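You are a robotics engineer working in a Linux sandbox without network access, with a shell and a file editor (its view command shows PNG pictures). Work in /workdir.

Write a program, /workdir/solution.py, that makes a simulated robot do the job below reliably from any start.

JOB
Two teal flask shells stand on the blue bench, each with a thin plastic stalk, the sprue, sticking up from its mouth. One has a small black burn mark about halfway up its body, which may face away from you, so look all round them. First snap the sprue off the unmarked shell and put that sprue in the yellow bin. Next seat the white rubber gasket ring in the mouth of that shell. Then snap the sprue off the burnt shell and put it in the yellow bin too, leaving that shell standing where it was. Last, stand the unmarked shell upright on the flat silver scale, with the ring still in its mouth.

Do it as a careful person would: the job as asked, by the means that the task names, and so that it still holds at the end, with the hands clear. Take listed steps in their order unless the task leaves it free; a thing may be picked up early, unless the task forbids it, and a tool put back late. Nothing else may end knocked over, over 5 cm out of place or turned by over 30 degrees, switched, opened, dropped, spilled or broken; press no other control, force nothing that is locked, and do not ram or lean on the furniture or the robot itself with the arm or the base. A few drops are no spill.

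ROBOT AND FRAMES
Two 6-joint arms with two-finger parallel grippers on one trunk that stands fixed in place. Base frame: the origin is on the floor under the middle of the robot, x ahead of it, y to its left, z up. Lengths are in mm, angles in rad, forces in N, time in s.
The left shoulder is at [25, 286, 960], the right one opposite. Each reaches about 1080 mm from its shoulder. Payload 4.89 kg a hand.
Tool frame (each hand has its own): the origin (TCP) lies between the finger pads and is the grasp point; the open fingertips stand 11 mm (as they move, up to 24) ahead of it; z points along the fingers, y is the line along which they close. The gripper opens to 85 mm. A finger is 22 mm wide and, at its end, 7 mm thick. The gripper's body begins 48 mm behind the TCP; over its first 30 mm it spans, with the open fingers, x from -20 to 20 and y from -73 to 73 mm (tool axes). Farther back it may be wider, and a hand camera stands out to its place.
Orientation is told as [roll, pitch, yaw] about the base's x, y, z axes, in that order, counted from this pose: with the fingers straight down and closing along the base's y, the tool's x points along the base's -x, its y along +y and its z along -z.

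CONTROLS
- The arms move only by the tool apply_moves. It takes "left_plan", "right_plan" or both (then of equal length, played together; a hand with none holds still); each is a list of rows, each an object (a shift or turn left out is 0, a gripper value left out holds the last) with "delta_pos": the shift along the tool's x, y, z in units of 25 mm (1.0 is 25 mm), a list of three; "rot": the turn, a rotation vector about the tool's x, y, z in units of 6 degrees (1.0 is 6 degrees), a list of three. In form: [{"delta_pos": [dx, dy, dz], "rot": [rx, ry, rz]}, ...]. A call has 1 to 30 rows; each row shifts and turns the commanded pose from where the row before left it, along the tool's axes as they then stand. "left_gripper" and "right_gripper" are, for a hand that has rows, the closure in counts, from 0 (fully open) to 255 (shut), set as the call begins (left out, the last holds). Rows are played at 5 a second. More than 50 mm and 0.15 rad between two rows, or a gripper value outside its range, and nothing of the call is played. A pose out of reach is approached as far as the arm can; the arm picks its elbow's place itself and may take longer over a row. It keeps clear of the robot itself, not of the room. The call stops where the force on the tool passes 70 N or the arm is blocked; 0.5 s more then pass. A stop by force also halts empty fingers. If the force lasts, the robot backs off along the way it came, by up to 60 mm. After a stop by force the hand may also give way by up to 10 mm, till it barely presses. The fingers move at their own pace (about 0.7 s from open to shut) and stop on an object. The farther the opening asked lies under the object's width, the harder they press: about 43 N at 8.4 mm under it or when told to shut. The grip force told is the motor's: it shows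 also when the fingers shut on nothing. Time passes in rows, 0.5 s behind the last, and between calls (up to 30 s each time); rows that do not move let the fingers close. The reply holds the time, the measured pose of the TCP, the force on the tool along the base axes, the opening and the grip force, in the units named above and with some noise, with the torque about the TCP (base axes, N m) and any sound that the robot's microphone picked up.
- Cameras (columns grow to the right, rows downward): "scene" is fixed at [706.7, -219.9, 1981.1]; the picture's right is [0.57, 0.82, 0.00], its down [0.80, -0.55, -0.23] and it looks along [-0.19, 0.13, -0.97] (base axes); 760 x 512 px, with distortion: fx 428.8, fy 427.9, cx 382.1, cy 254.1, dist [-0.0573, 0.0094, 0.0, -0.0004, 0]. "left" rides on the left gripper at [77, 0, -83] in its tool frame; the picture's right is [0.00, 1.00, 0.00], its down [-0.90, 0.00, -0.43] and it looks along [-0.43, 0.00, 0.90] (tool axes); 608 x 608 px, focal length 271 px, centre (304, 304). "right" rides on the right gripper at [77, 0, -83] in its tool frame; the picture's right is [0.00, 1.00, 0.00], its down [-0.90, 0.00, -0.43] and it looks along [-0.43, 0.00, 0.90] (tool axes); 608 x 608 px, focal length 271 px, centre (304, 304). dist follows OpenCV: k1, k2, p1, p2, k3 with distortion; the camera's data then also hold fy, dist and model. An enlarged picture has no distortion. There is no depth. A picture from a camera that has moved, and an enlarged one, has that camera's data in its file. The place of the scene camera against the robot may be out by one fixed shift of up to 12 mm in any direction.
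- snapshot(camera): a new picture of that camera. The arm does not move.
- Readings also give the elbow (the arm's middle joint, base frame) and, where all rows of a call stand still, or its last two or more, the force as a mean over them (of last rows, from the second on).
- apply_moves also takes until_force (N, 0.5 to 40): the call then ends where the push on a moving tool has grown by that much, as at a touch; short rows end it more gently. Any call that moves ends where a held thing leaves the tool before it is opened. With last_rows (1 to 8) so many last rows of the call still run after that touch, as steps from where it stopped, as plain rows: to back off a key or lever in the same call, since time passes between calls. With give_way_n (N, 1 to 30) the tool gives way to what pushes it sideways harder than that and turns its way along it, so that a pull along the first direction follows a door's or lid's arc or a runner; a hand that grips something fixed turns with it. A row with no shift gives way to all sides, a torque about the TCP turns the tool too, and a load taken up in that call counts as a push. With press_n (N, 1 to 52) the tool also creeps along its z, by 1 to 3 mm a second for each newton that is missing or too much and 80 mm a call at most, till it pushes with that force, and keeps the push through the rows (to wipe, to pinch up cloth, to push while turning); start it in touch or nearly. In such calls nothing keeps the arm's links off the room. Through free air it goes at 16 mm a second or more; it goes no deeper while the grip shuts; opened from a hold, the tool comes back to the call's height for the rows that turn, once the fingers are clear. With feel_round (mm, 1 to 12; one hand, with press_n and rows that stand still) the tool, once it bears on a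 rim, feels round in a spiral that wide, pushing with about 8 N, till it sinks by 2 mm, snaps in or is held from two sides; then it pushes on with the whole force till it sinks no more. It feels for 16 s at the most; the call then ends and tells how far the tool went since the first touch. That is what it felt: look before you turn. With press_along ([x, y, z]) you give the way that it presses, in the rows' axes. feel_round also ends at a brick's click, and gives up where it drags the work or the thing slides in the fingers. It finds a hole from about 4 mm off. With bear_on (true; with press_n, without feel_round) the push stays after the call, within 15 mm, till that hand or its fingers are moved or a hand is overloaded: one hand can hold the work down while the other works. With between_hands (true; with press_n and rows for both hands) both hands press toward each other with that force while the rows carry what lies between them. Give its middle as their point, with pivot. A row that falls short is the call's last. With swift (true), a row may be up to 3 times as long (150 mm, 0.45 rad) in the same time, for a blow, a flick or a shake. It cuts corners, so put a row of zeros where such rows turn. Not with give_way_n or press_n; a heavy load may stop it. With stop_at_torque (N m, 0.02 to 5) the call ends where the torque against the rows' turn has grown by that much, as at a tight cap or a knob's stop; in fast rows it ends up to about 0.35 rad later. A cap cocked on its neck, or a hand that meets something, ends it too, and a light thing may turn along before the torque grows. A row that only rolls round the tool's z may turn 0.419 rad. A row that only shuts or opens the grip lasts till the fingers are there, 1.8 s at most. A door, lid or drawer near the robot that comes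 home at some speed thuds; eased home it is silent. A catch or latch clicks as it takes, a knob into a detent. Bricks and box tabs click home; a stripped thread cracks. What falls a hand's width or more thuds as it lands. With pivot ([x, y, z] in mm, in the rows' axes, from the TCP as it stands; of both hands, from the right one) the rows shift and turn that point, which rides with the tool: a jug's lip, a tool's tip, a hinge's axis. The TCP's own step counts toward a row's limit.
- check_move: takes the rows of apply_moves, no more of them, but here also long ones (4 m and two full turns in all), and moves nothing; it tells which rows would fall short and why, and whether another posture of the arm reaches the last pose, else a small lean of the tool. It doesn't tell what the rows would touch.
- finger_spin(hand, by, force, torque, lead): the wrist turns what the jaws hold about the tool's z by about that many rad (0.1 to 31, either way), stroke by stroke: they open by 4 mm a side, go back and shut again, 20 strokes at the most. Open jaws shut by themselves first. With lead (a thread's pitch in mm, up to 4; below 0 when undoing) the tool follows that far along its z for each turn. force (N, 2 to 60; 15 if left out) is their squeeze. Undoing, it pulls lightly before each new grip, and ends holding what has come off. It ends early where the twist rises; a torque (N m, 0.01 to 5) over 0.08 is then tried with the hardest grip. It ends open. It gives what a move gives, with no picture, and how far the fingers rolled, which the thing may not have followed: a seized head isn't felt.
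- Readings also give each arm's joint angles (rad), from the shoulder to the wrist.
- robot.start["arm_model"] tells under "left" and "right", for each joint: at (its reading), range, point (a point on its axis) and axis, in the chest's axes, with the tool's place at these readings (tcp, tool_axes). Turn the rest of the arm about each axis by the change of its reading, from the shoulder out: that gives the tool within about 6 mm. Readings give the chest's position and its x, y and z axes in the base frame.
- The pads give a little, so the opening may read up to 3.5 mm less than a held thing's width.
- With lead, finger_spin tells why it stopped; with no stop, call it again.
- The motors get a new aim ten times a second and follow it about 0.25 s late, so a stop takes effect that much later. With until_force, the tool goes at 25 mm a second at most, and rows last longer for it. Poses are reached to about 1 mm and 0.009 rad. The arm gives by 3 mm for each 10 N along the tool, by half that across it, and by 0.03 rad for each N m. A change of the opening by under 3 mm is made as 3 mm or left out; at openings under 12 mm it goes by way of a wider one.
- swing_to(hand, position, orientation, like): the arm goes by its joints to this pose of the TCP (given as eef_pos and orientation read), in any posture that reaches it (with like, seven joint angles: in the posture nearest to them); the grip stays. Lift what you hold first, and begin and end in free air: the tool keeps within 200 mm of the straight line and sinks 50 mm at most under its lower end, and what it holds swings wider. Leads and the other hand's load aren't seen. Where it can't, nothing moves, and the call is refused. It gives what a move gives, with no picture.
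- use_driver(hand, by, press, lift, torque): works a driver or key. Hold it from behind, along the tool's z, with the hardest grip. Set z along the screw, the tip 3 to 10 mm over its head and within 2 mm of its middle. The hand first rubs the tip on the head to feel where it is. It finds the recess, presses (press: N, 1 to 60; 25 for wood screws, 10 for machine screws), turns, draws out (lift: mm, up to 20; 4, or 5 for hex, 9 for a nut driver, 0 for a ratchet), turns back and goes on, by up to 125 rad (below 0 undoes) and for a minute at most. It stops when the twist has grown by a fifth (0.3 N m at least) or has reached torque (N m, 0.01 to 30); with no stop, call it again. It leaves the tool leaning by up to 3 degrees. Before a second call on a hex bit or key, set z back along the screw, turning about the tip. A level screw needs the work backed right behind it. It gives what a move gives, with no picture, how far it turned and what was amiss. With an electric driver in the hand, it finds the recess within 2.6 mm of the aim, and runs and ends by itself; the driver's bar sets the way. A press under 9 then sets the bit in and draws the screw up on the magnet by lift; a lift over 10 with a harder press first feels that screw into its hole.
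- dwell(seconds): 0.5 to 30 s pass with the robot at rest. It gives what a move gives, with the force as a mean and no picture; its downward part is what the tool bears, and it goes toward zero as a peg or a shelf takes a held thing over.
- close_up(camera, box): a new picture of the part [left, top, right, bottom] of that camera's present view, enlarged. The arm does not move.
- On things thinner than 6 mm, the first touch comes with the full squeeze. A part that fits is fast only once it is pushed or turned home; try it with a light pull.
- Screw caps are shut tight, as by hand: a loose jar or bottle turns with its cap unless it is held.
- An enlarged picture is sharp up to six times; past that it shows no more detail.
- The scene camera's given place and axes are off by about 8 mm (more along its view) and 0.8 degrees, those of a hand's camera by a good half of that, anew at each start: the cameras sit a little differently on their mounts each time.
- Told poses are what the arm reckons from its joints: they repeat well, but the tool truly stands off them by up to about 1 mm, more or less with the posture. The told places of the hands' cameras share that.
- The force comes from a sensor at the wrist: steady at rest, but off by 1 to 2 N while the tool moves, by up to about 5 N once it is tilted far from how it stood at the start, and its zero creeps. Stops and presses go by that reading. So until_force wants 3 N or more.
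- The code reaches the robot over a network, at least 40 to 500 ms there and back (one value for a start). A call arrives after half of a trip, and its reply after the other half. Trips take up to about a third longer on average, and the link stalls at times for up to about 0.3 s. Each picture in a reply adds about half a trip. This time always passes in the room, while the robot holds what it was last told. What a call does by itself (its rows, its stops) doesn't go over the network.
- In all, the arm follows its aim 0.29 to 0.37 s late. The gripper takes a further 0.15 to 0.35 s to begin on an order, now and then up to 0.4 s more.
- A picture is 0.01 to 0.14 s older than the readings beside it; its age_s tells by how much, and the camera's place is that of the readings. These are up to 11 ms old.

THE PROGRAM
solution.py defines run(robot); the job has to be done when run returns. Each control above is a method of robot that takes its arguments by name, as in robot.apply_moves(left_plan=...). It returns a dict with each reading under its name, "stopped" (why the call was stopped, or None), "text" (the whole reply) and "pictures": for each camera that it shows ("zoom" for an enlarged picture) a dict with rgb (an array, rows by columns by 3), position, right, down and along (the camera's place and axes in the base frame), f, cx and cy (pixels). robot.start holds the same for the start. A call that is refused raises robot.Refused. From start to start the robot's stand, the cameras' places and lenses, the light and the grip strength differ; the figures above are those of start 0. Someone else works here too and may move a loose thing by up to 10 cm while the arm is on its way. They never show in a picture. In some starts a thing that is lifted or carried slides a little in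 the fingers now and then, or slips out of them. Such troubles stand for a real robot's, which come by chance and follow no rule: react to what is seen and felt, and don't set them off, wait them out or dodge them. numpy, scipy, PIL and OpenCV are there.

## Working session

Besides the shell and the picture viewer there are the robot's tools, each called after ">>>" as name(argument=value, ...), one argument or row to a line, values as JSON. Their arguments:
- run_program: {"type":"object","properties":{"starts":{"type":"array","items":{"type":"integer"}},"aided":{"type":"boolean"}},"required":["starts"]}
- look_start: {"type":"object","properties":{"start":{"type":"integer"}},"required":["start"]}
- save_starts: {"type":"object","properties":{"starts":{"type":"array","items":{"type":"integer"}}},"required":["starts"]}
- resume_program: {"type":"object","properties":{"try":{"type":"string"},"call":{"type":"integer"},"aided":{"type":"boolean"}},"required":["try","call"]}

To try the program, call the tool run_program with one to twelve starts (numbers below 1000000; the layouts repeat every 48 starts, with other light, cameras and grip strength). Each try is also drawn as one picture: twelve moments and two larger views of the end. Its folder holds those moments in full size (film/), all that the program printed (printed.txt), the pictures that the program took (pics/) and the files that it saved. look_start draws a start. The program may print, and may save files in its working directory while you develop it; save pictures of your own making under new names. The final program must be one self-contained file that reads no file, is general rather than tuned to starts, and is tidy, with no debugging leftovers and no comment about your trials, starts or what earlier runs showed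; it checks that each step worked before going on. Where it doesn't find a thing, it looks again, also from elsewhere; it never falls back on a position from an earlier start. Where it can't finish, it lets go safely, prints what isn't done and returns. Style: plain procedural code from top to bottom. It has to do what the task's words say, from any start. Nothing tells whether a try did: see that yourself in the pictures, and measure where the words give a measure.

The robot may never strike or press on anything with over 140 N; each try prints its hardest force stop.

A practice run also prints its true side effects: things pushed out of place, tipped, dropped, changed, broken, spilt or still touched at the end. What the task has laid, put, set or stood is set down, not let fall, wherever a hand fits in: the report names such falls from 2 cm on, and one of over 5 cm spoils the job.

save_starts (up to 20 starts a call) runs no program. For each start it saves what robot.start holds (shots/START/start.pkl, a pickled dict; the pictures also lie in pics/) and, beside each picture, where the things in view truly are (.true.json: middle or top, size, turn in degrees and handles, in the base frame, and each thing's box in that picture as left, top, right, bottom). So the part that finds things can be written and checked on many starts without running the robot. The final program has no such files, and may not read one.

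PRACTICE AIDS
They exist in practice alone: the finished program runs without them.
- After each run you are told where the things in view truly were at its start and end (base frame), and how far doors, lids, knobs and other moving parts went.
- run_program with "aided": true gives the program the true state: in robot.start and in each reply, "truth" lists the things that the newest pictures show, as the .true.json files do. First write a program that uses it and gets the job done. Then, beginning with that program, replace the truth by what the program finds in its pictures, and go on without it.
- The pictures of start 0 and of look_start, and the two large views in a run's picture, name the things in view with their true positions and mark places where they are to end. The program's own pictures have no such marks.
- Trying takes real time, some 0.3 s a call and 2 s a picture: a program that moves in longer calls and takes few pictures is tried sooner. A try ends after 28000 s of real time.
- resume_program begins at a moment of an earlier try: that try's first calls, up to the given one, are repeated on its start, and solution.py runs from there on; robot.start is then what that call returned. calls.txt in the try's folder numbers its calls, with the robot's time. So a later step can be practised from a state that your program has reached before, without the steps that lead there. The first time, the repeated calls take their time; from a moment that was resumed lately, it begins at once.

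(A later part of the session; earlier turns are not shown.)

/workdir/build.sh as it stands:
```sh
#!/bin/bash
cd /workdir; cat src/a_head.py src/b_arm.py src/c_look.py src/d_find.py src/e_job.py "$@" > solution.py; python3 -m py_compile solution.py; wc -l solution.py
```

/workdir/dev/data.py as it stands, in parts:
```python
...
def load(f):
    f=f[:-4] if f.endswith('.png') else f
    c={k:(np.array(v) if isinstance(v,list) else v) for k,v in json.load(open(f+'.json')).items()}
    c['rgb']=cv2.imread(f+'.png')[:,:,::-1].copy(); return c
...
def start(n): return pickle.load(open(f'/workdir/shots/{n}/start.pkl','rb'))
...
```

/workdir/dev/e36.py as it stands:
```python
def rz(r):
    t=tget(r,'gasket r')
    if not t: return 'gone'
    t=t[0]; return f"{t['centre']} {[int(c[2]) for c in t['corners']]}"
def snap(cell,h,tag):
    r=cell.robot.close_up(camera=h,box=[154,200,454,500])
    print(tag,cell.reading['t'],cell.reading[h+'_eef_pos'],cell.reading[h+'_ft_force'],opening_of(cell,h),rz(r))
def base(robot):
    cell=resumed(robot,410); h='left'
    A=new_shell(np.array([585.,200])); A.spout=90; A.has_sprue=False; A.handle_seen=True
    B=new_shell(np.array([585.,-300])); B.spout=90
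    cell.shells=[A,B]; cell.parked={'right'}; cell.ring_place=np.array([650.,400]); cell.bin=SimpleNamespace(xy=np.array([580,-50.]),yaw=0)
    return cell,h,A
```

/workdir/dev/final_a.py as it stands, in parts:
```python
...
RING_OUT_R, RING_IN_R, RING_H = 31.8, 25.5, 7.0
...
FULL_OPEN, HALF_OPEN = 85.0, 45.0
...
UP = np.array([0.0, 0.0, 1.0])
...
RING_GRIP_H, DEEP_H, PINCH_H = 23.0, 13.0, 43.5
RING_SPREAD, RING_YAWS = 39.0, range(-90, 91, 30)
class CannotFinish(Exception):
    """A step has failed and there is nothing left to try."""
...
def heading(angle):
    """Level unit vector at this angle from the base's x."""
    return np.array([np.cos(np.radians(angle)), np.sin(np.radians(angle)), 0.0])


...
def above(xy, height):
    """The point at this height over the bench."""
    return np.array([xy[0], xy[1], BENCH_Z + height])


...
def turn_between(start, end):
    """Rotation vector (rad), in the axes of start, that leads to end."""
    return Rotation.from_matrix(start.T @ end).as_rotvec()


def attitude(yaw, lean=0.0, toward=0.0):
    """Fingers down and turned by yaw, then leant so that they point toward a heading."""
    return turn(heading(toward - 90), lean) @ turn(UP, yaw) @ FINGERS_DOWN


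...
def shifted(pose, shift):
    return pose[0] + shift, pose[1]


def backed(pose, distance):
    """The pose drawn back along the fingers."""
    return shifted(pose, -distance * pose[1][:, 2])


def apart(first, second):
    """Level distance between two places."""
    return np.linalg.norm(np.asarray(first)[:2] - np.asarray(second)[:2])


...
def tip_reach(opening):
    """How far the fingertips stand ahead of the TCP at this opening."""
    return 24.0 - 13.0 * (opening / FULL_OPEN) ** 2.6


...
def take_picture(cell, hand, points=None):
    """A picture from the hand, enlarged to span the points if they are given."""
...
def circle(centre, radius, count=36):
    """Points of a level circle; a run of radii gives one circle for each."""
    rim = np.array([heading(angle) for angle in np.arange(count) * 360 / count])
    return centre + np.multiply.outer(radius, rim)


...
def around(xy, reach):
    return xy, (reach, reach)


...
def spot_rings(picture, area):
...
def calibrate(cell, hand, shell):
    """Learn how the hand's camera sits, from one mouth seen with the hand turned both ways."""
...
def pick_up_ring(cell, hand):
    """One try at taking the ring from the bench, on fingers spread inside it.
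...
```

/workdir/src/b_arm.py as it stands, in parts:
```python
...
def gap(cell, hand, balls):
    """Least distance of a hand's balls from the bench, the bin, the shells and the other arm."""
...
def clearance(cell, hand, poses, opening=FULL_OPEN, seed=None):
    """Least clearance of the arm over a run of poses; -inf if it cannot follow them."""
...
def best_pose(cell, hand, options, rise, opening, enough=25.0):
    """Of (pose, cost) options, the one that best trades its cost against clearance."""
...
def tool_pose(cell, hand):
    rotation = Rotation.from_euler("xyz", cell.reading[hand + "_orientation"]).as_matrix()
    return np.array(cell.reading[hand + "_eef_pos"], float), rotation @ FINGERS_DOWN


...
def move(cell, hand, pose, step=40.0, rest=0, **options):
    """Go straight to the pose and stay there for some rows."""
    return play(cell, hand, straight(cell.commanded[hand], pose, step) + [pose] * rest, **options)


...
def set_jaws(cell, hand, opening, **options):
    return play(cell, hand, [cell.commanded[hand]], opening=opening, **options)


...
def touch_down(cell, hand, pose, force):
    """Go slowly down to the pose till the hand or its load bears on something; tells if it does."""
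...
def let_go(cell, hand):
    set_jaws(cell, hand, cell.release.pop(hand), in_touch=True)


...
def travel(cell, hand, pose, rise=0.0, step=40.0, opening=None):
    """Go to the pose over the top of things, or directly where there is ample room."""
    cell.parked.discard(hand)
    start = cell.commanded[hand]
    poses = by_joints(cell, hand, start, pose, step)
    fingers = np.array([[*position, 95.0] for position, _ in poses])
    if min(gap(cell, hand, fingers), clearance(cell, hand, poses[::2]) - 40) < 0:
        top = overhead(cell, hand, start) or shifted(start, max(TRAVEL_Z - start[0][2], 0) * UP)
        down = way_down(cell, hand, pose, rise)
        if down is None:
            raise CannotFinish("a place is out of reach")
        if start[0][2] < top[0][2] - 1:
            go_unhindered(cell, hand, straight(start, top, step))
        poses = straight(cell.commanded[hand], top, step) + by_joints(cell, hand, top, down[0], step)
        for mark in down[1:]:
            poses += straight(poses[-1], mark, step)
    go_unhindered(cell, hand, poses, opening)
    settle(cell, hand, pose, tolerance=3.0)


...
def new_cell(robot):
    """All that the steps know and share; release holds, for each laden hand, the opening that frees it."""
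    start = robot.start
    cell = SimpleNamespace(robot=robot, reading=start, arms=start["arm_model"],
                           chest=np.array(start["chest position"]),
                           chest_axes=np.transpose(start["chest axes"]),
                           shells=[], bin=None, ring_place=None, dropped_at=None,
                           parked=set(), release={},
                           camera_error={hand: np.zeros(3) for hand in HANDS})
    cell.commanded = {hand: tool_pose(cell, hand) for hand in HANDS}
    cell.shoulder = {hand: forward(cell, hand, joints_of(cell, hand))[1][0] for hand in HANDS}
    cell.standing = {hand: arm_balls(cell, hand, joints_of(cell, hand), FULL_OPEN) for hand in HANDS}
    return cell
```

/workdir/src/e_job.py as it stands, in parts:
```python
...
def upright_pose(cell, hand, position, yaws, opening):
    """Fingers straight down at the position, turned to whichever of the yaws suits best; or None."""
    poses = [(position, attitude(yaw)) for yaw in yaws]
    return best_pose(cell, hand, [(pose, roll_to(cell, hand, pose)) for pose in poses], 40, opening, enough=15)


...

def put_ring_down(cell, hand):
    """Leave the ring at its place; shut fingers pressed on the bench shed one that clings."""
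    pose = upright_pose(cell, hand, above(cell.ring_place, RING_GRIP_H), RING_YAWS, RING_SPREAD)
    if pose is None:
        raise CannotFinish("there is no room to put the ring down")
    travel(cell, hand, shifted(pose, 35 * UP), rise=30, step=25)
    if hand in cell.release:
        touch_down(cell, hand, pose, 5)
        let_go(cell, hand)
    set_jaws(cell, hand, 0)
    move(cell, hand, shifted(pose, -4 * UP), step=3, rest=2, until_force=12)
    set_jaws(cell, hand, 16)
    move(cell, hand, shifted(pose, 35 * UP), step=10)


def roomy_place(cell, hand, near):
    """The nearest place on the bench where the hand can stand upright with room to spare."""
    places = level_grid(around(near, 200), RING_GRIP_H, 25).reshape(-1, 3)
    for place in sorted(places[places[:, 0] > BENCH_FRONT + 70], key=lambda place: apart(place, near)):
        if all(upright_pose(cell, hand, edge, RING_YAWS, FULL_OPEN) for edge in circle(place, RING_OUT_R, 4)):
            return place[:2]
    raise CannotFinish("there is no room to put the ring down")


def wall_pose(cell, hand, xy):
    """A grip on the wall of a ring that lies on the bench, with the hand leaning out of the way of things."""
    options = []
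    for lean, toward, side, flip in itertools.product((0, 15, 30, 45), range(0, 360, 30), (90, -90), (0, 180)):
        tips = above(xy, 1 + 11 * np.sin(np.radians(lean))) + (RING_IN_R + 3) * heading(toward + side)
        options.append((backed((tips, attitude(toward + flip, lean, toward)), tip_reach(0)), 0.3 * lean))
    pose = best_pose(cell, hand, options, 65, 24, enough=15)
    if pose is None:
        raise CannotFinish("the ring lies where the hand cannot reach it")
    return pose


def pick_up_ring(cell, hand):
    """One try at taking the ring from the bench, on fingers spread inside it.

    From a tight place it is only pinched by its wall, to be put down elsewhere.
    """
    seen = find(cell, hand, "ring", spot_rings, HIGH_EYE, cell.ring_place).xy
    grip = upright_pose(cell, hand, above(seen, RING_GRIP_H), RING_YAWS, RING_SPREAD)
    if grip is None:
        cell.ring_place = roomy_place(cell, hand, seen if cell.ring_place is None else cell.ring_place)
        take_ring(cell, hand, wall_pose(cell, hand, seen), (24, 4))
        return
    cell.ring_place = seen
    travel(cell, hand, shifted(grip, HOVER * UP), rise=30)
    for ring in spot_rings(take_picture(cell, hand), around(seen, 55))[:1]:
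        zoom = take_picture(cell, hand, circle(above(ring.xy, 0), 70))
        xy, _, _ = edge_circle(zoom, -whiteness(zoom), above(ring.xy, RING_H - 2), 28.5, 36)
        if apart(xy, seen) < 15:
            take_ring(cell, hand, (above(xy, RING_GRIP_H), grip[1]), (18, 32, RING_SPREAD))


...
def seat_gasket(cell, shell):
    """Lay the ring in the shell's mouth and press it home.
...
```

```bash
cd /workdir && cp -r src dev/src_final_a && tail -3 runs/077_start410/calls.txt && python3 - <<'E'
s=open('src/e_job.py').read()
a=s.index('def put_ring_down'); b=s.index('def roomy_place'); c=s.index('def wall_pose')
roomy=s[b:c]
new='''def put_ring_down(cell, hand):
    """Leave the ring on the bench; while it clings to a finger, the other pushes it off from outside."""
    cell.ring_place = roomy_place(cell, hand, cell.ring_place)
    pose = upright_pose(cell, hand, above(cell.ring_place, RING_GRIP_H), RING_YAWS, FULL_OPEN)
    top = shifted(pose, 35 * UP)
    travel(cell, hand, top, rise=30, step=25)
    if hand in cell.release:
        touch_down(cell, hand, pose, 5)
        let_go(cell, hand)
    for _ in range(3):
        move(cell, hand, top, step=10)
        set_jaws(cell, hand, FULL_OPEN)
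        if spot_rings(take_picture(cell, hand), around(cell.ring_place, 90)):
            return
        move(cell, hand, pose, step=10, until_force=6)
        set_jaws(cell, hand, 20, in_touch=True)
        move(cell, hand, shifted(pose, -4 * UP), step=3, rest=2, until_force=12)
    move(cell, hand, top, step=10)


'''
roomy=roomy.replace('''        if all(upright_pose(cell, hand, edge, RING_YAWS, FULL_OPEN) for edge in circle(place, RING_OUT_R, 4)):
''','''        if all(upright_pose(cell, hand, spot, RING_YAWS, FULL_OPEN) for spot in [place, *circle(place, 30, 4)]):
''')
s=s[:a]+roomy+new+s[c:]
s=s.replace('''        cell.ring_place = roomy_place(cell, hand, seen if cell.ring_place is None else cell.ring_place)
''','''        cell.ring_place = seen if cell.ring_place is None else cell.ring_place
''')
open('src/e_job.py','w').write(s)
E
cat > dev/e41.py <<'E'
_play=play
def play(cell,h,*a,**k):
    r=_play(cell,h,*a,**k); snap(cell,h,'.'); return r
def run(robot):
    cell,h,A=base(robot)
    snap(cell,h,'start')
    put_ring_down(cell,h)
E
./build.sh dev/dbg.py dev/e36.py dev/e41.py
```

```text
142 263.1 s close_up
143 264.7 s apply_moves
144 264.7 s close_up
1416 solution.py
```

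>>> resume_program(
  try="077_start410",
  call=143,
  aided=true,
)

```text
start 410: the program ran to its end; ended at 290 s after 22 calls; force stops 0; side effects: none; picture: runs/081_start410/film.png
truly, at the start (base frame, mm): untrimmed flask shell middle [585.0, 176.0, 903.0], turned -90.0 degrees; sprue middle [585.0, 200.0, 1102.0], turned -90.0 degrees; sample bin middle [580.0, -50.0, 782.0], turned 0.0 degrees; gasket ring middle [650.0, 400.0, 723.0]; shell top [585.0, 200.0, 1067.0], turned -90.0 degrees; flask shell with a black burn mark middle [585.0, -324.0, 903.0], turned -90.0 degrees; sprue middle [585.0, -300.0, 1102.0], turned -90.0 degrees; bench scale middle [840.0, -190.0, 729.0], turned -90.0 degrees
truly, at the end (base frame, mm): untrimmed flask shell middle [585.0, 176.0, 903.0], turned -91.0 degrees; sprue middle [552.0, -68.0, 727.0], turned 179.0 degrees; sample bin middle [580.0, -50.0, 782.0], turned 0.0 degrees; gasket ring middle [679.0, 410.0, 723.0]; shell top [585.0, 200.0, 1067.0], turned -91.0 degrees; flask shell with a black burn mark middle [585.0, -324.0, 903.0], turned -90.0 degrees; sprue middle [585.0, -300.0, 1102.0], turned -90.0 degrees; bench scale middle [840.0, -190.0, 729.0], turned -90.0 degrees; white rag middle [745.0, 612.0, 724.0], its own corners [[758.0, 694.0, 728.0], [802.0, 549.0, 722.0], [718.0, 539.0, 724.0], [683.0, 662.0, 723.0]], 91% lying open; gasket tray middle [815.0, 170.0, 731.0], turned -90.0 degrees; power switch of the foil press middle [934.0, 255.0, 785.0], turned to 90.0 degrees (shut 0.0, open 90.0); heat switch of the foil press middle [934.0, 185.0, 785.0], turned to 90.0 degrees (shut 0.0, open 90.0); dwell switch of the foil press middle [934.0, 115.0, 785.0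], turned to 0.0 degrees (shut 0.0, open 90.0)
truly, parts that move: power switch of the foil press turns from 0 (shut) to 90 (open) degrees: 90 at the start, 90 to 90 on the way, 90 at the end; heat switch of the foil press turns from 0 (shut) to 90 (open) degrees: 90 at the start, 90 to 90 on the way, 90 at the end; dwell switch of the foil press turns from 0 (shut) to 90 (open) degrees: 0 at the start, 0 to 0 on the way, 0 at the end
start 265.8 [650.4, 400.8, 776.9] [0.0, 0.0, -0.6] 16.1 [653.0, 396.0, 740.0] [753, 749, 728, 734]
. 270.7 [649.7, 400.1, 1230.4] [-0.3, -0.3, -1.0] 16.1 [654.0, 398.0, 1190.0] [1204, 1198, 1175, 1181]
. 276.8 [650.6, 400.4, 779.6] [0.2, -0.2, 0.0] 16.1 [654.0, 397.0, 741.0] [753, 748, 730, 734]
. 277.9 [649.9, 399.7, 777.9] [-0.1, -0.1, 0.0] 16.1 [653.0, 396.0, 740.0] [751, 749, 729, 734]
. 280.0 [649.7, 399.9, 778.0] [-0.2, 0.0, 0.0] 85.2 [683.0, 416.0, 750.0] [763, 759, 736, 740]
. 282.4 [650.6, 399.8, 742.9] [0.1, -0.1, 0.2] 85.2 [681.0, 410.0, 728.0] [733, 732, 725, 725]
. 284.1 [649.9, 399.7, 744.1] [1.0, -0.1, 2.8] 19.9 [679.0, 410.0, 723.0] [724, 723, 723, 724]
. 285.8 [650.0, 399.8, 744.0] [-2.2, -3.1, 12.3] 20.4 [679.0, 410.0, 723.0] [724, 723, 723, 724]
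. 287.5 [649.7, 399.6, 772.9] [-0.1, 0.1, -0.4] 19.9 [679.0, 410.0, 723.0] [724, 723, 723, 724]
. 289.4 [649.8, 399.7, 772.9] [0.0, 0.2, -0.6] 85.2 [679.0, 410.0, 723.0] [724, 723, 723, 724]
```

```bash
cd /workdir && python3 - <<'E'
s=open('src/b_arm.py').read()
old='''    """Go to the pose over the top of things, or directly where there is ample room."""
'''
new='''    """Go to the pose over the top of things, or directly if the way is plumb or there is ample room."""
'''
assert old in s; s=s.replace(old,new)
old='''    if min(gap(cell, hand, fingers), clearance(cell, hand, poses[::2]) - 40) < 0:
'''
new='''    plumb = apart(start[0], pose[0]) < 16 and np.linalg.norm(turn_between(start[1], pose[1])) < 0.05
    if not plumb and min(gap(cell, hand, fingers), clearance(cell, hand, poses[::2]) - 40) < 0:
'''
assert old in s; s=s.replace(old,new)
open('src/b_arm.py','w').write(s)
E
cat > dev/e42.py <<'E'
_play=play
def play(cell,h,poses,*a,**k):
    r=_play(cell,h,poses,*a,**k)
    if tool_pose(cell,h)[0][2]<800:
        print('   goal',poses[-1][0].round(1),r[1]); snap(cell,h,'.')
    return r
def run(robot):
    cell,h,A=base(robot)
    calibrate(cell,h,A); print(cell.camera_error)
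    for k in range(2):
        pick_up_ring(cell,h); print('seen ring place',cell.ring_place, cell.commanded[h][1][:,2].round(2), cell.commanded[h][1][:,1].round(2), cell.release)
        if cell.release: break
E
./build.sh dev/dbg.py dev/e36.py dev/e42.py; python3 - <<'E'
import json
for t in json.load(open('/workdir/shots/410/pics/000_scene.true.json')):
    print({k:v for k,v in t.items() if k in('name','centre','size','top_z','yaw')})
E
```

```text
1422 solution.py
Traceback (most recent call last):
  File "<stdin>", line 3, in <module>
AttributeError: 'str' object has no attribute 'items'
```

>>> resume_program(
  try="073_start410",
  call=149,
  aided=true,
)

```text
start 410: the program ran to its end; ended at 343 s after 40 calls; force stops 0; side effects: none; picture: runs/082_start410/film.png
truly, at the start (base frame, mm): untrimmed flask shell middle [585.0, 176.0, 903.0], turned -90.0 degrees; sprue middle [585.0, 200.0, 1102.0], turned -90.0 degrees; sample bin middle [580.0, -50.0, 782.0], turned 0.0 degrees; gasket ring middle [650.0, 400.0, 723.0]; shell top [585.0, 200.0, 1067.0], turned -90.0 degrees; flask shell with a black burn mark middle [585.0, -324.0, 903.0], turned -90.0 degrees; sprue middle [585.0, -300.0, 1102.0], turned -90.0 degrees; bench scale middle [840.0, -190.0, 729.0], turned -90.0 degrees
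truly, at the end (base frame, mm): untrimmed flask shell middle [585.0, 176.0, 903.0], turned -91.0 degrees; sprue middle [552.0, -68.0, 727.0], turned 179.0 degrees; sample bin middle [580.0, -50.0, 782.0], turned 0.0 degrees; gasket ring middle [690.0, 93.0, 723.0]; shell top [585.0, 200.0, 1067.0], turned -91.0 degrees; flask shell with a black burn mark middle [585.0, -324.0, 903.0], turned -90.0 degrees; sprue middle [585.0, -300.0, 1102.0], turned -90.0 degrees; bench scale middle [840.0, -190.0, 729.0], turned -90.0 degrees; gasket tray middle [817.0, 171.0, 731.0], turned -89.0 degrees; pliers middle [822.0, -33.0, 728.0], turned 5.0 degrees; dwell switch of the foil press middle [934.0, 115.0, 785.0], turned to 0.0 degrees (shut 0.0, open 90.0); stamp button of the foil press middle [938.0, 45.0, 785.0], slid to -0.0 (shut 0.0, open 6.0); stop button of the foil press middle [938.0, -20.0, 785.0], slid to -0.0 (shut 0.0, open 6.0); heat switch of the foil press middle [934.0, 185.0, 785.0], turned to 90.0 degrees (shut 0.0, open 90.0); power switch of the foil press middle [934.0, 255.0, 785.0], turned to 90.0 degrees (shut 0.0, open 90.0); bench scale tare button middle [754.0, -245.0, 739.0], slid to -0.0 (shut 0.0, open 2.0)
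truly, parts that move: power switch of the foil press turns from 0 (shut) to 90 (open) degrees: 90 at the start, 90 to 90 on the way, 90 at the end; heat switch of the foil press turns from 0 (shut) to 90 (open) degrees: 90 at the start, 90 to 90 on the way, 90 at the end; dwell switch of the foil press turns from 0 (shut) to 90 (open) degrees: 0 at the start, 0 to 0 on the way, 0 at the end; air valve of the foil press turns from 90 (shut) to 0 (open) degrees: 0 at the start, 0 to 0 on the way, 0 at the end; stamp button of the foil press slides from 0 (shut) to 6 (open) mm: -0 at the start, -0 to -0 on the way, -0 at the end; stop button of the foil press slides from 0 (shut) to 6 (open) mm: -0 at the start, -0 to -0 on the way, -0 at the end; bench scale tare button slides from 0 (shut) to 2 (open) mm: -0 at the start, -0 to -0 on the way, -0 at the end
{'left': array([-1.52256395,  0.0783267 ,  8.53199399]), 'right': array([0., 0., 0.])}
   goal [715.2  76.1 780.7] None
. 312.9 [716.3, 75.4, 780.8] [1.0, 0.2, -0.4] 24.4 [690.0, 93.0, 723.0] [723, 724, 724, 724]
   goal [715.2  76.1 780.7] None
. 314.2 [715.1, 75.8, 780.7] [1.1, 0.4, -0.6] 24.4 [690.0, 93.0, 723.0] [723, 724, 724, 724]
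   goal [715.2  76.1 745.7] stopped in row 5 (left hand): the force on the tool changed by as much as was asked; the commanded pose now lies on the row's line, as far along as the tool got
. 316.5 [715.2, 76.3, 755.3] [0.8, 0.3, 0.0] 24.4 [690.0, 93.0, 723.0] [723, 724, 724, 724]
   goal [715.2  76.1 780.7] None
. 318.0 [715.4, 76.0, 780.7] [0.9, 0.2, -1.3] 24.4 [690.0, 93.0, 723.0] [723, 724, 724, 724]
seen ring place [650. 400.] [-0.61 -0.35 -0.71] [-0.5   0.87  0.  ] {}
   goal [714.9  76.3 780.7] None
. 334.9 [714.8, 76.9, 781.1] [1.2, 0.8, -0.4] 24.4 [690.0, 93.0, 723.0] [723, 724, 724, 724]
   goal [714.9  76.3 780.7] None
. 336.2 [714.6, 75.7, 781.0] [1.0, 0.7, -0.9] 24.4 [690.0, 93.0, 723.0] [723, 724, 724, 724]
   goal [714.9  76.3 780.7] None
. 337.5 [715.6, 76.6, 780.1] [0.9, 0.7, -0.9] 24.4 [690.0, 93.0, 723.0] [723, 724, 724, 724]
   goal [714.9  76.3 780.7] None
. 338.8 [714.7, 76.9, 781.3] [0.8, 0.6, -0.8] 24.4 [690.0, 93.0, 723.0] [723, 724, 724, 724]
   goal [714.9  76.3 745.7] stopped in row 5 (left hand): the force on the tool changed by as much as was asked; the commanded pose now lies on the row's line, as far along as the tool got
. 341.1 [714.6, 75.5, 753.0] [1.0, 0.6, -0.7] 24.4 [690.0, 93.0, 723.0] [723, 724, 724, 724]
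   goal [714.9  76.3 780.7] None
. 342.6 [714.9, 76.4, 781.4] [0.9, 0.4, -1.2] 24.4 [690.0, 93.0, 723.0] [723, 724, 724, 724]
seen ring place [650. 400.] [-0.61 -0.35 -0.71] [-0.5   0.87 -0.  ] {}
```

```bash
cd /workdir && python3 - <<'E'
s=open('src/e_job.py').read()
old=s[s.index('def wall_pose'):s.index('def pick_up_ring')]
new='''def wall_pose(cell, hand, xy):
    """A grip on the wall of a ring on the bench, leaning out of the way of things and unlike those tried."""
    options = []
    for lean, toward, side, flip in itertools.product((0, 15, 30, 45), range(0, 360, 30), (90, -90), (0, 180)):
        tips = above(xy, 1 + 11 * np.sin(np.radians(lean))) + (RING_IN_R + 3) * heading(toward + side)
        pose = backed((tips, attitude(toward + flip, lean, toward)), tip_reach(0))
        options.append((pose, 0.3 * lean + sum(max(35 - apart(pose[0], old), 0) for old in cell.pinches)))
    pose = best_pose(cell, hand, options, 65, 24, enough=15)
    if pose is None:
        raise CannotFinish("the ring lies where the hand cannot reach it")
    cell.pinches.append(pose[0])
    return pose


'''
s=s.replace(old,new)
open('src/e_job.py','w').write(s)
s=open('src/b_arm.py').read()
old="parked=set(), release={},"
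assert old in s
s=s.replace(old,"parked=set(), release={}, pinches=[],")
open('src/b_arm.py','w').write(s)
E
cat > dev/e43.py <<'E'
RUN=None
def _body(robot):
    cell,h,A=base(robot); _CELL[0]=cell
    calibrate(cell,h,A)
    try: seat_gasket(cell,A); print('seated')
    except CannotFinish as e: print(e)
_run=_body
E
./build.sh dev/dbg.py dev/e36.py dev/trace.py dev/e43.py; sed -n '/^def roomy_place/,/^def holds_ring/p' src/e_job.py
```

```text
1471 solution.py
def roomy_place(cell, hand, near):
    """The nearest place on the bench where the hand can stand upright with room to spare."""
    places = level_grid(around(near, 200), RING_GRIP_H, 25).reshape(-1, 3)
    for place in sorted(places[places[:, 0] > BENCH_FRONT + 70], key=lambda place: apart(place, near)):
        if all(upright_pose(cell, hand, spot, RING_YAWS, FULL_OPEN) for spot in [place, *circle(place, 30, 4)]):
            return place[:2]
    raise CannotFinish("there is no room to put the ring down")


def put_ring_down(cell, hand):
    """Leave the ring on the bench; while it clings to a finger, the other pushes it off from outside."""
    cell.ring_place = roomy_place(cell, hand, cell.ring_place)
    pose = upright_pose(cell, hand, above(cell.ring_place, RING_GRIP_H), RING_YAWS, FULL_OPEN)
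    top = shifted(pose, 35 * UP)
    travel(cell, hand, top, rise=30, step=25)
    if hand in cell.release:
        touch_down(cell, hand, pose, 5)
        let_go(cell, hand)
    for _ in range(3):
        move(cell, hand, top, step=10)
        set_jaws(cell, hand, FULL_OPEN)
        if spot_rings(take_picture(cell, hand), around(cell.ring_place, 90)):
            return
        move(cell, hand, pose, step=10, until_force=6)
        set_jaws(cell, hand, 20, in_touch=True)
        move(cell, hand, shifted(pose, -4 * UP), step=3, rest=2, until_force=12)
    move(cell, hand, top, step=10)


def wall_pose(cell, hand, xy):
    """A grip on the wall of a ring on the bench, leaning out of the way of things and unlike those tried."""
    options = []
    for lean, toward, side, flip in itertools.product((0, 15, 30, 45), range(0, 360, 30), (90, -90), (0, 180)):
        tips = above(xy, 1 + 11 * np.sin(np.radians(lean))) + (RING_IN_R + 3) * heading(toward + side)
        pose = backed((tips, attitude(toward + flip, lean, toward)), tip_reach(0))
        options.append((pose, 0.3 * lean + sum(max(35 - apart(pose[0], old), 0) for old in cell.pinches)))
    pose = best_pose(cell, hand, options, 65, 24, enough=15)
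    if pose is None:
        raise CannotFinish("the ring lies where the hand cannot reach it")
    cell.pinches.append(pose[0])
    return pose


def pick_up_ring(cell, hand):
    """One try at taking the ring from the bench, on fingers spread inside it.

    From a tight place it is only pinched by its wall, to be put down elsewhere.
    """
    seen = find(cell, hand, "ring", spot_rings, HIGH_EYE, cell.ring_place).xy
    grip = upright_pose(cell, hand, above(seen, RING_GRIP_H), RING_YAWS, RING_SPREAD)
    if grip is None:
        cell.ring_place = seen if cell.ring_place is None else cell.ring_place
        take_ring(cell, hand, wall_pose(cell, hand, seen), (24, 4))
        return
    cell.ring_place = seen
    travel(cell, hand, shifted(grip, HOVER * UP), rise=30)
    for ring in spot_rings(take_picture(cell, hand), around(seen, 55))[:1]:
        zoom = take_picture(cell, hand, circle(above(ring.xy, 0), 70))
        xy, _, _ = edge_circle(zoom, -whiteness(zoom), above(ring.xy, RING_H - 2), 28.5, 36)
        if apart(xy, seen) < 15:
            take_ring(cell, hand, (above(xy, RING_GRIP_H), grip[1]), (18, 32, RING_SPREAD))


def holds_ring(cell, hand):
```

>>> resume_program(
  try="073_start410",
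  call=149,
  aided=false,
)

```text
start 410: the program ran to its end; ended at 474 s after 111 calls; force stops 0; side effects: none; picture: runs/083_start410/film.png
truly, at the start (base frame, mm): untrimmed flask shell middle [585.0, 176.0, 903.0], turned -90.0 degrees; sprue middle [585.0, 200.0, 1102.0], turned -90.0 degrees; sample bin middle [580.0, -50.0, 782.0], turned 0.0 degrees; gasket ring middle [650.0, 400.0, 723.0]; shell top [585.0, 200.0, 1067.0], turned -90.0 degrees; flask shell with a black burn mark middle [585.0, -324.0, 903.0], turned -90.0 degrees; sprue middle [585.0, -300.0, 1102.0], turned -90.0 degrees; bench scale middle [840.0, -190.0, 729.0], turned -90.0 degrees
truly, at the end (base frame, mm): untrimmed flask shell middle [586.0, 176.0, 903.0], turned -91.0 degrees; sprue middle [552.0, -68.0, 727.0], turned 179.0 degrees; sample bin middle [580.0, -50.0, 782.0], turned 0.0 degrees; gasket ring middle [586.0, 200.0, 1071.0]; shell top [586.0, 200.0, 1067.0], turned -91.0 degrees; flask shell with a black burn mark middle [585.0, -324.0, 903.0], turned -90.0 degrees; sprue middle [585.0, -300.0, 1102.0], turned -90.0 degrees; bench scale middle [840.0, -190.0, 729.0], turned -90.0 degrees
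truly, parts that move: air valve of the foil press turns from 90 (shut) to 0 (open) degrees: 0 at the start, 0 to 0 on the way, 0 at the end; dwell switch of the foil press turns from 0 (shut) to 90 (open) degrees: 0 at the start, 0 to 0 on the way, 0 at the end; heat switch of the foil press turns from 0 (shut) to 90 (open) degrees: 90 at the start, 90 to 90 on the way, 90 at the end; stamp button of the foil press slides from 0 (shut) to 6 (open) mm: -0 at the start, -0 to -0 on the way, -0 at the end; stop button of the foil press slides from 0 (shut) to 6 (open) mm: -0 at the start, -0 to -0 on the way, -0 at the end; power switch of the foil press turns from 0 (shut) to 90 (open) degrees: 90 at the start, 90 to 90 on the way, 90 at the end; bench scale tare button slides from 0 (shut) to 2 (open) mm: -0 at the start, -0 to -0 on the way, -0 at the end
seated
t 474.0 {'snap_sprue': 0, 'pick_up_ring': 3, 'take_ring': 3, 'put_ring_down': 1, 'wall_pose': 2, 'carry_shell': 0, 'look_round': 0, 'find_bin': 0, 'find': 11}
```

```bash
cd /workdir && cat > dev/lint.py <<'E'
import ast,re
src=open('/workdir/solution.py').read()
t=ast.parse(src)
names=[]
for n in t.body:
    if isinstance(n,(ast.FunctionDef,ast.ClassDef)): names.append(n.name)
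    elif isinstance(n,ast.Assign):
        for tg in n.targets:
            names+= [x.id for x in ast.walk(tg) if isinstance(x,ast.Name)]
    elif isinstance(n,(ast.Import,ast.ImportFrom)):
        names+=[(a.asname or a.name) for a in n.names]
for nm in names:
    if len(re.findall(r'\b'+nm+r'\b',src))<2: print("unused",nm)
for n in ast.walk(t):
    if isinstance(n,ast.FunctionDef):
        st={x.id for x in ast.walk(n) if isinstance(x,ast.Name) and isinstance(x.ctx,ast.Store)}|{a.arg for a in n.args.args}
        ld={x.id for x in ast.walk(n) if isinstance(x,ast.Name) and isinstance(x.ctx,ast.Load)}
        for s in st-ld-{'_'}: print(n.name,"unused local",s)
for i,l in enumerate(src.split('\n')):
    if len(l)>115: print('long',i+1,len(l))
print('blank runs',len(re.findall(r'\n\n\n\n',src)),'truth' in src,'open(' in src)
E
./build.sh; python3 dev/lint.py; cp solution.py dev/final_b.py
```

```text
1365 solution.py
blank runs 0 False False
```

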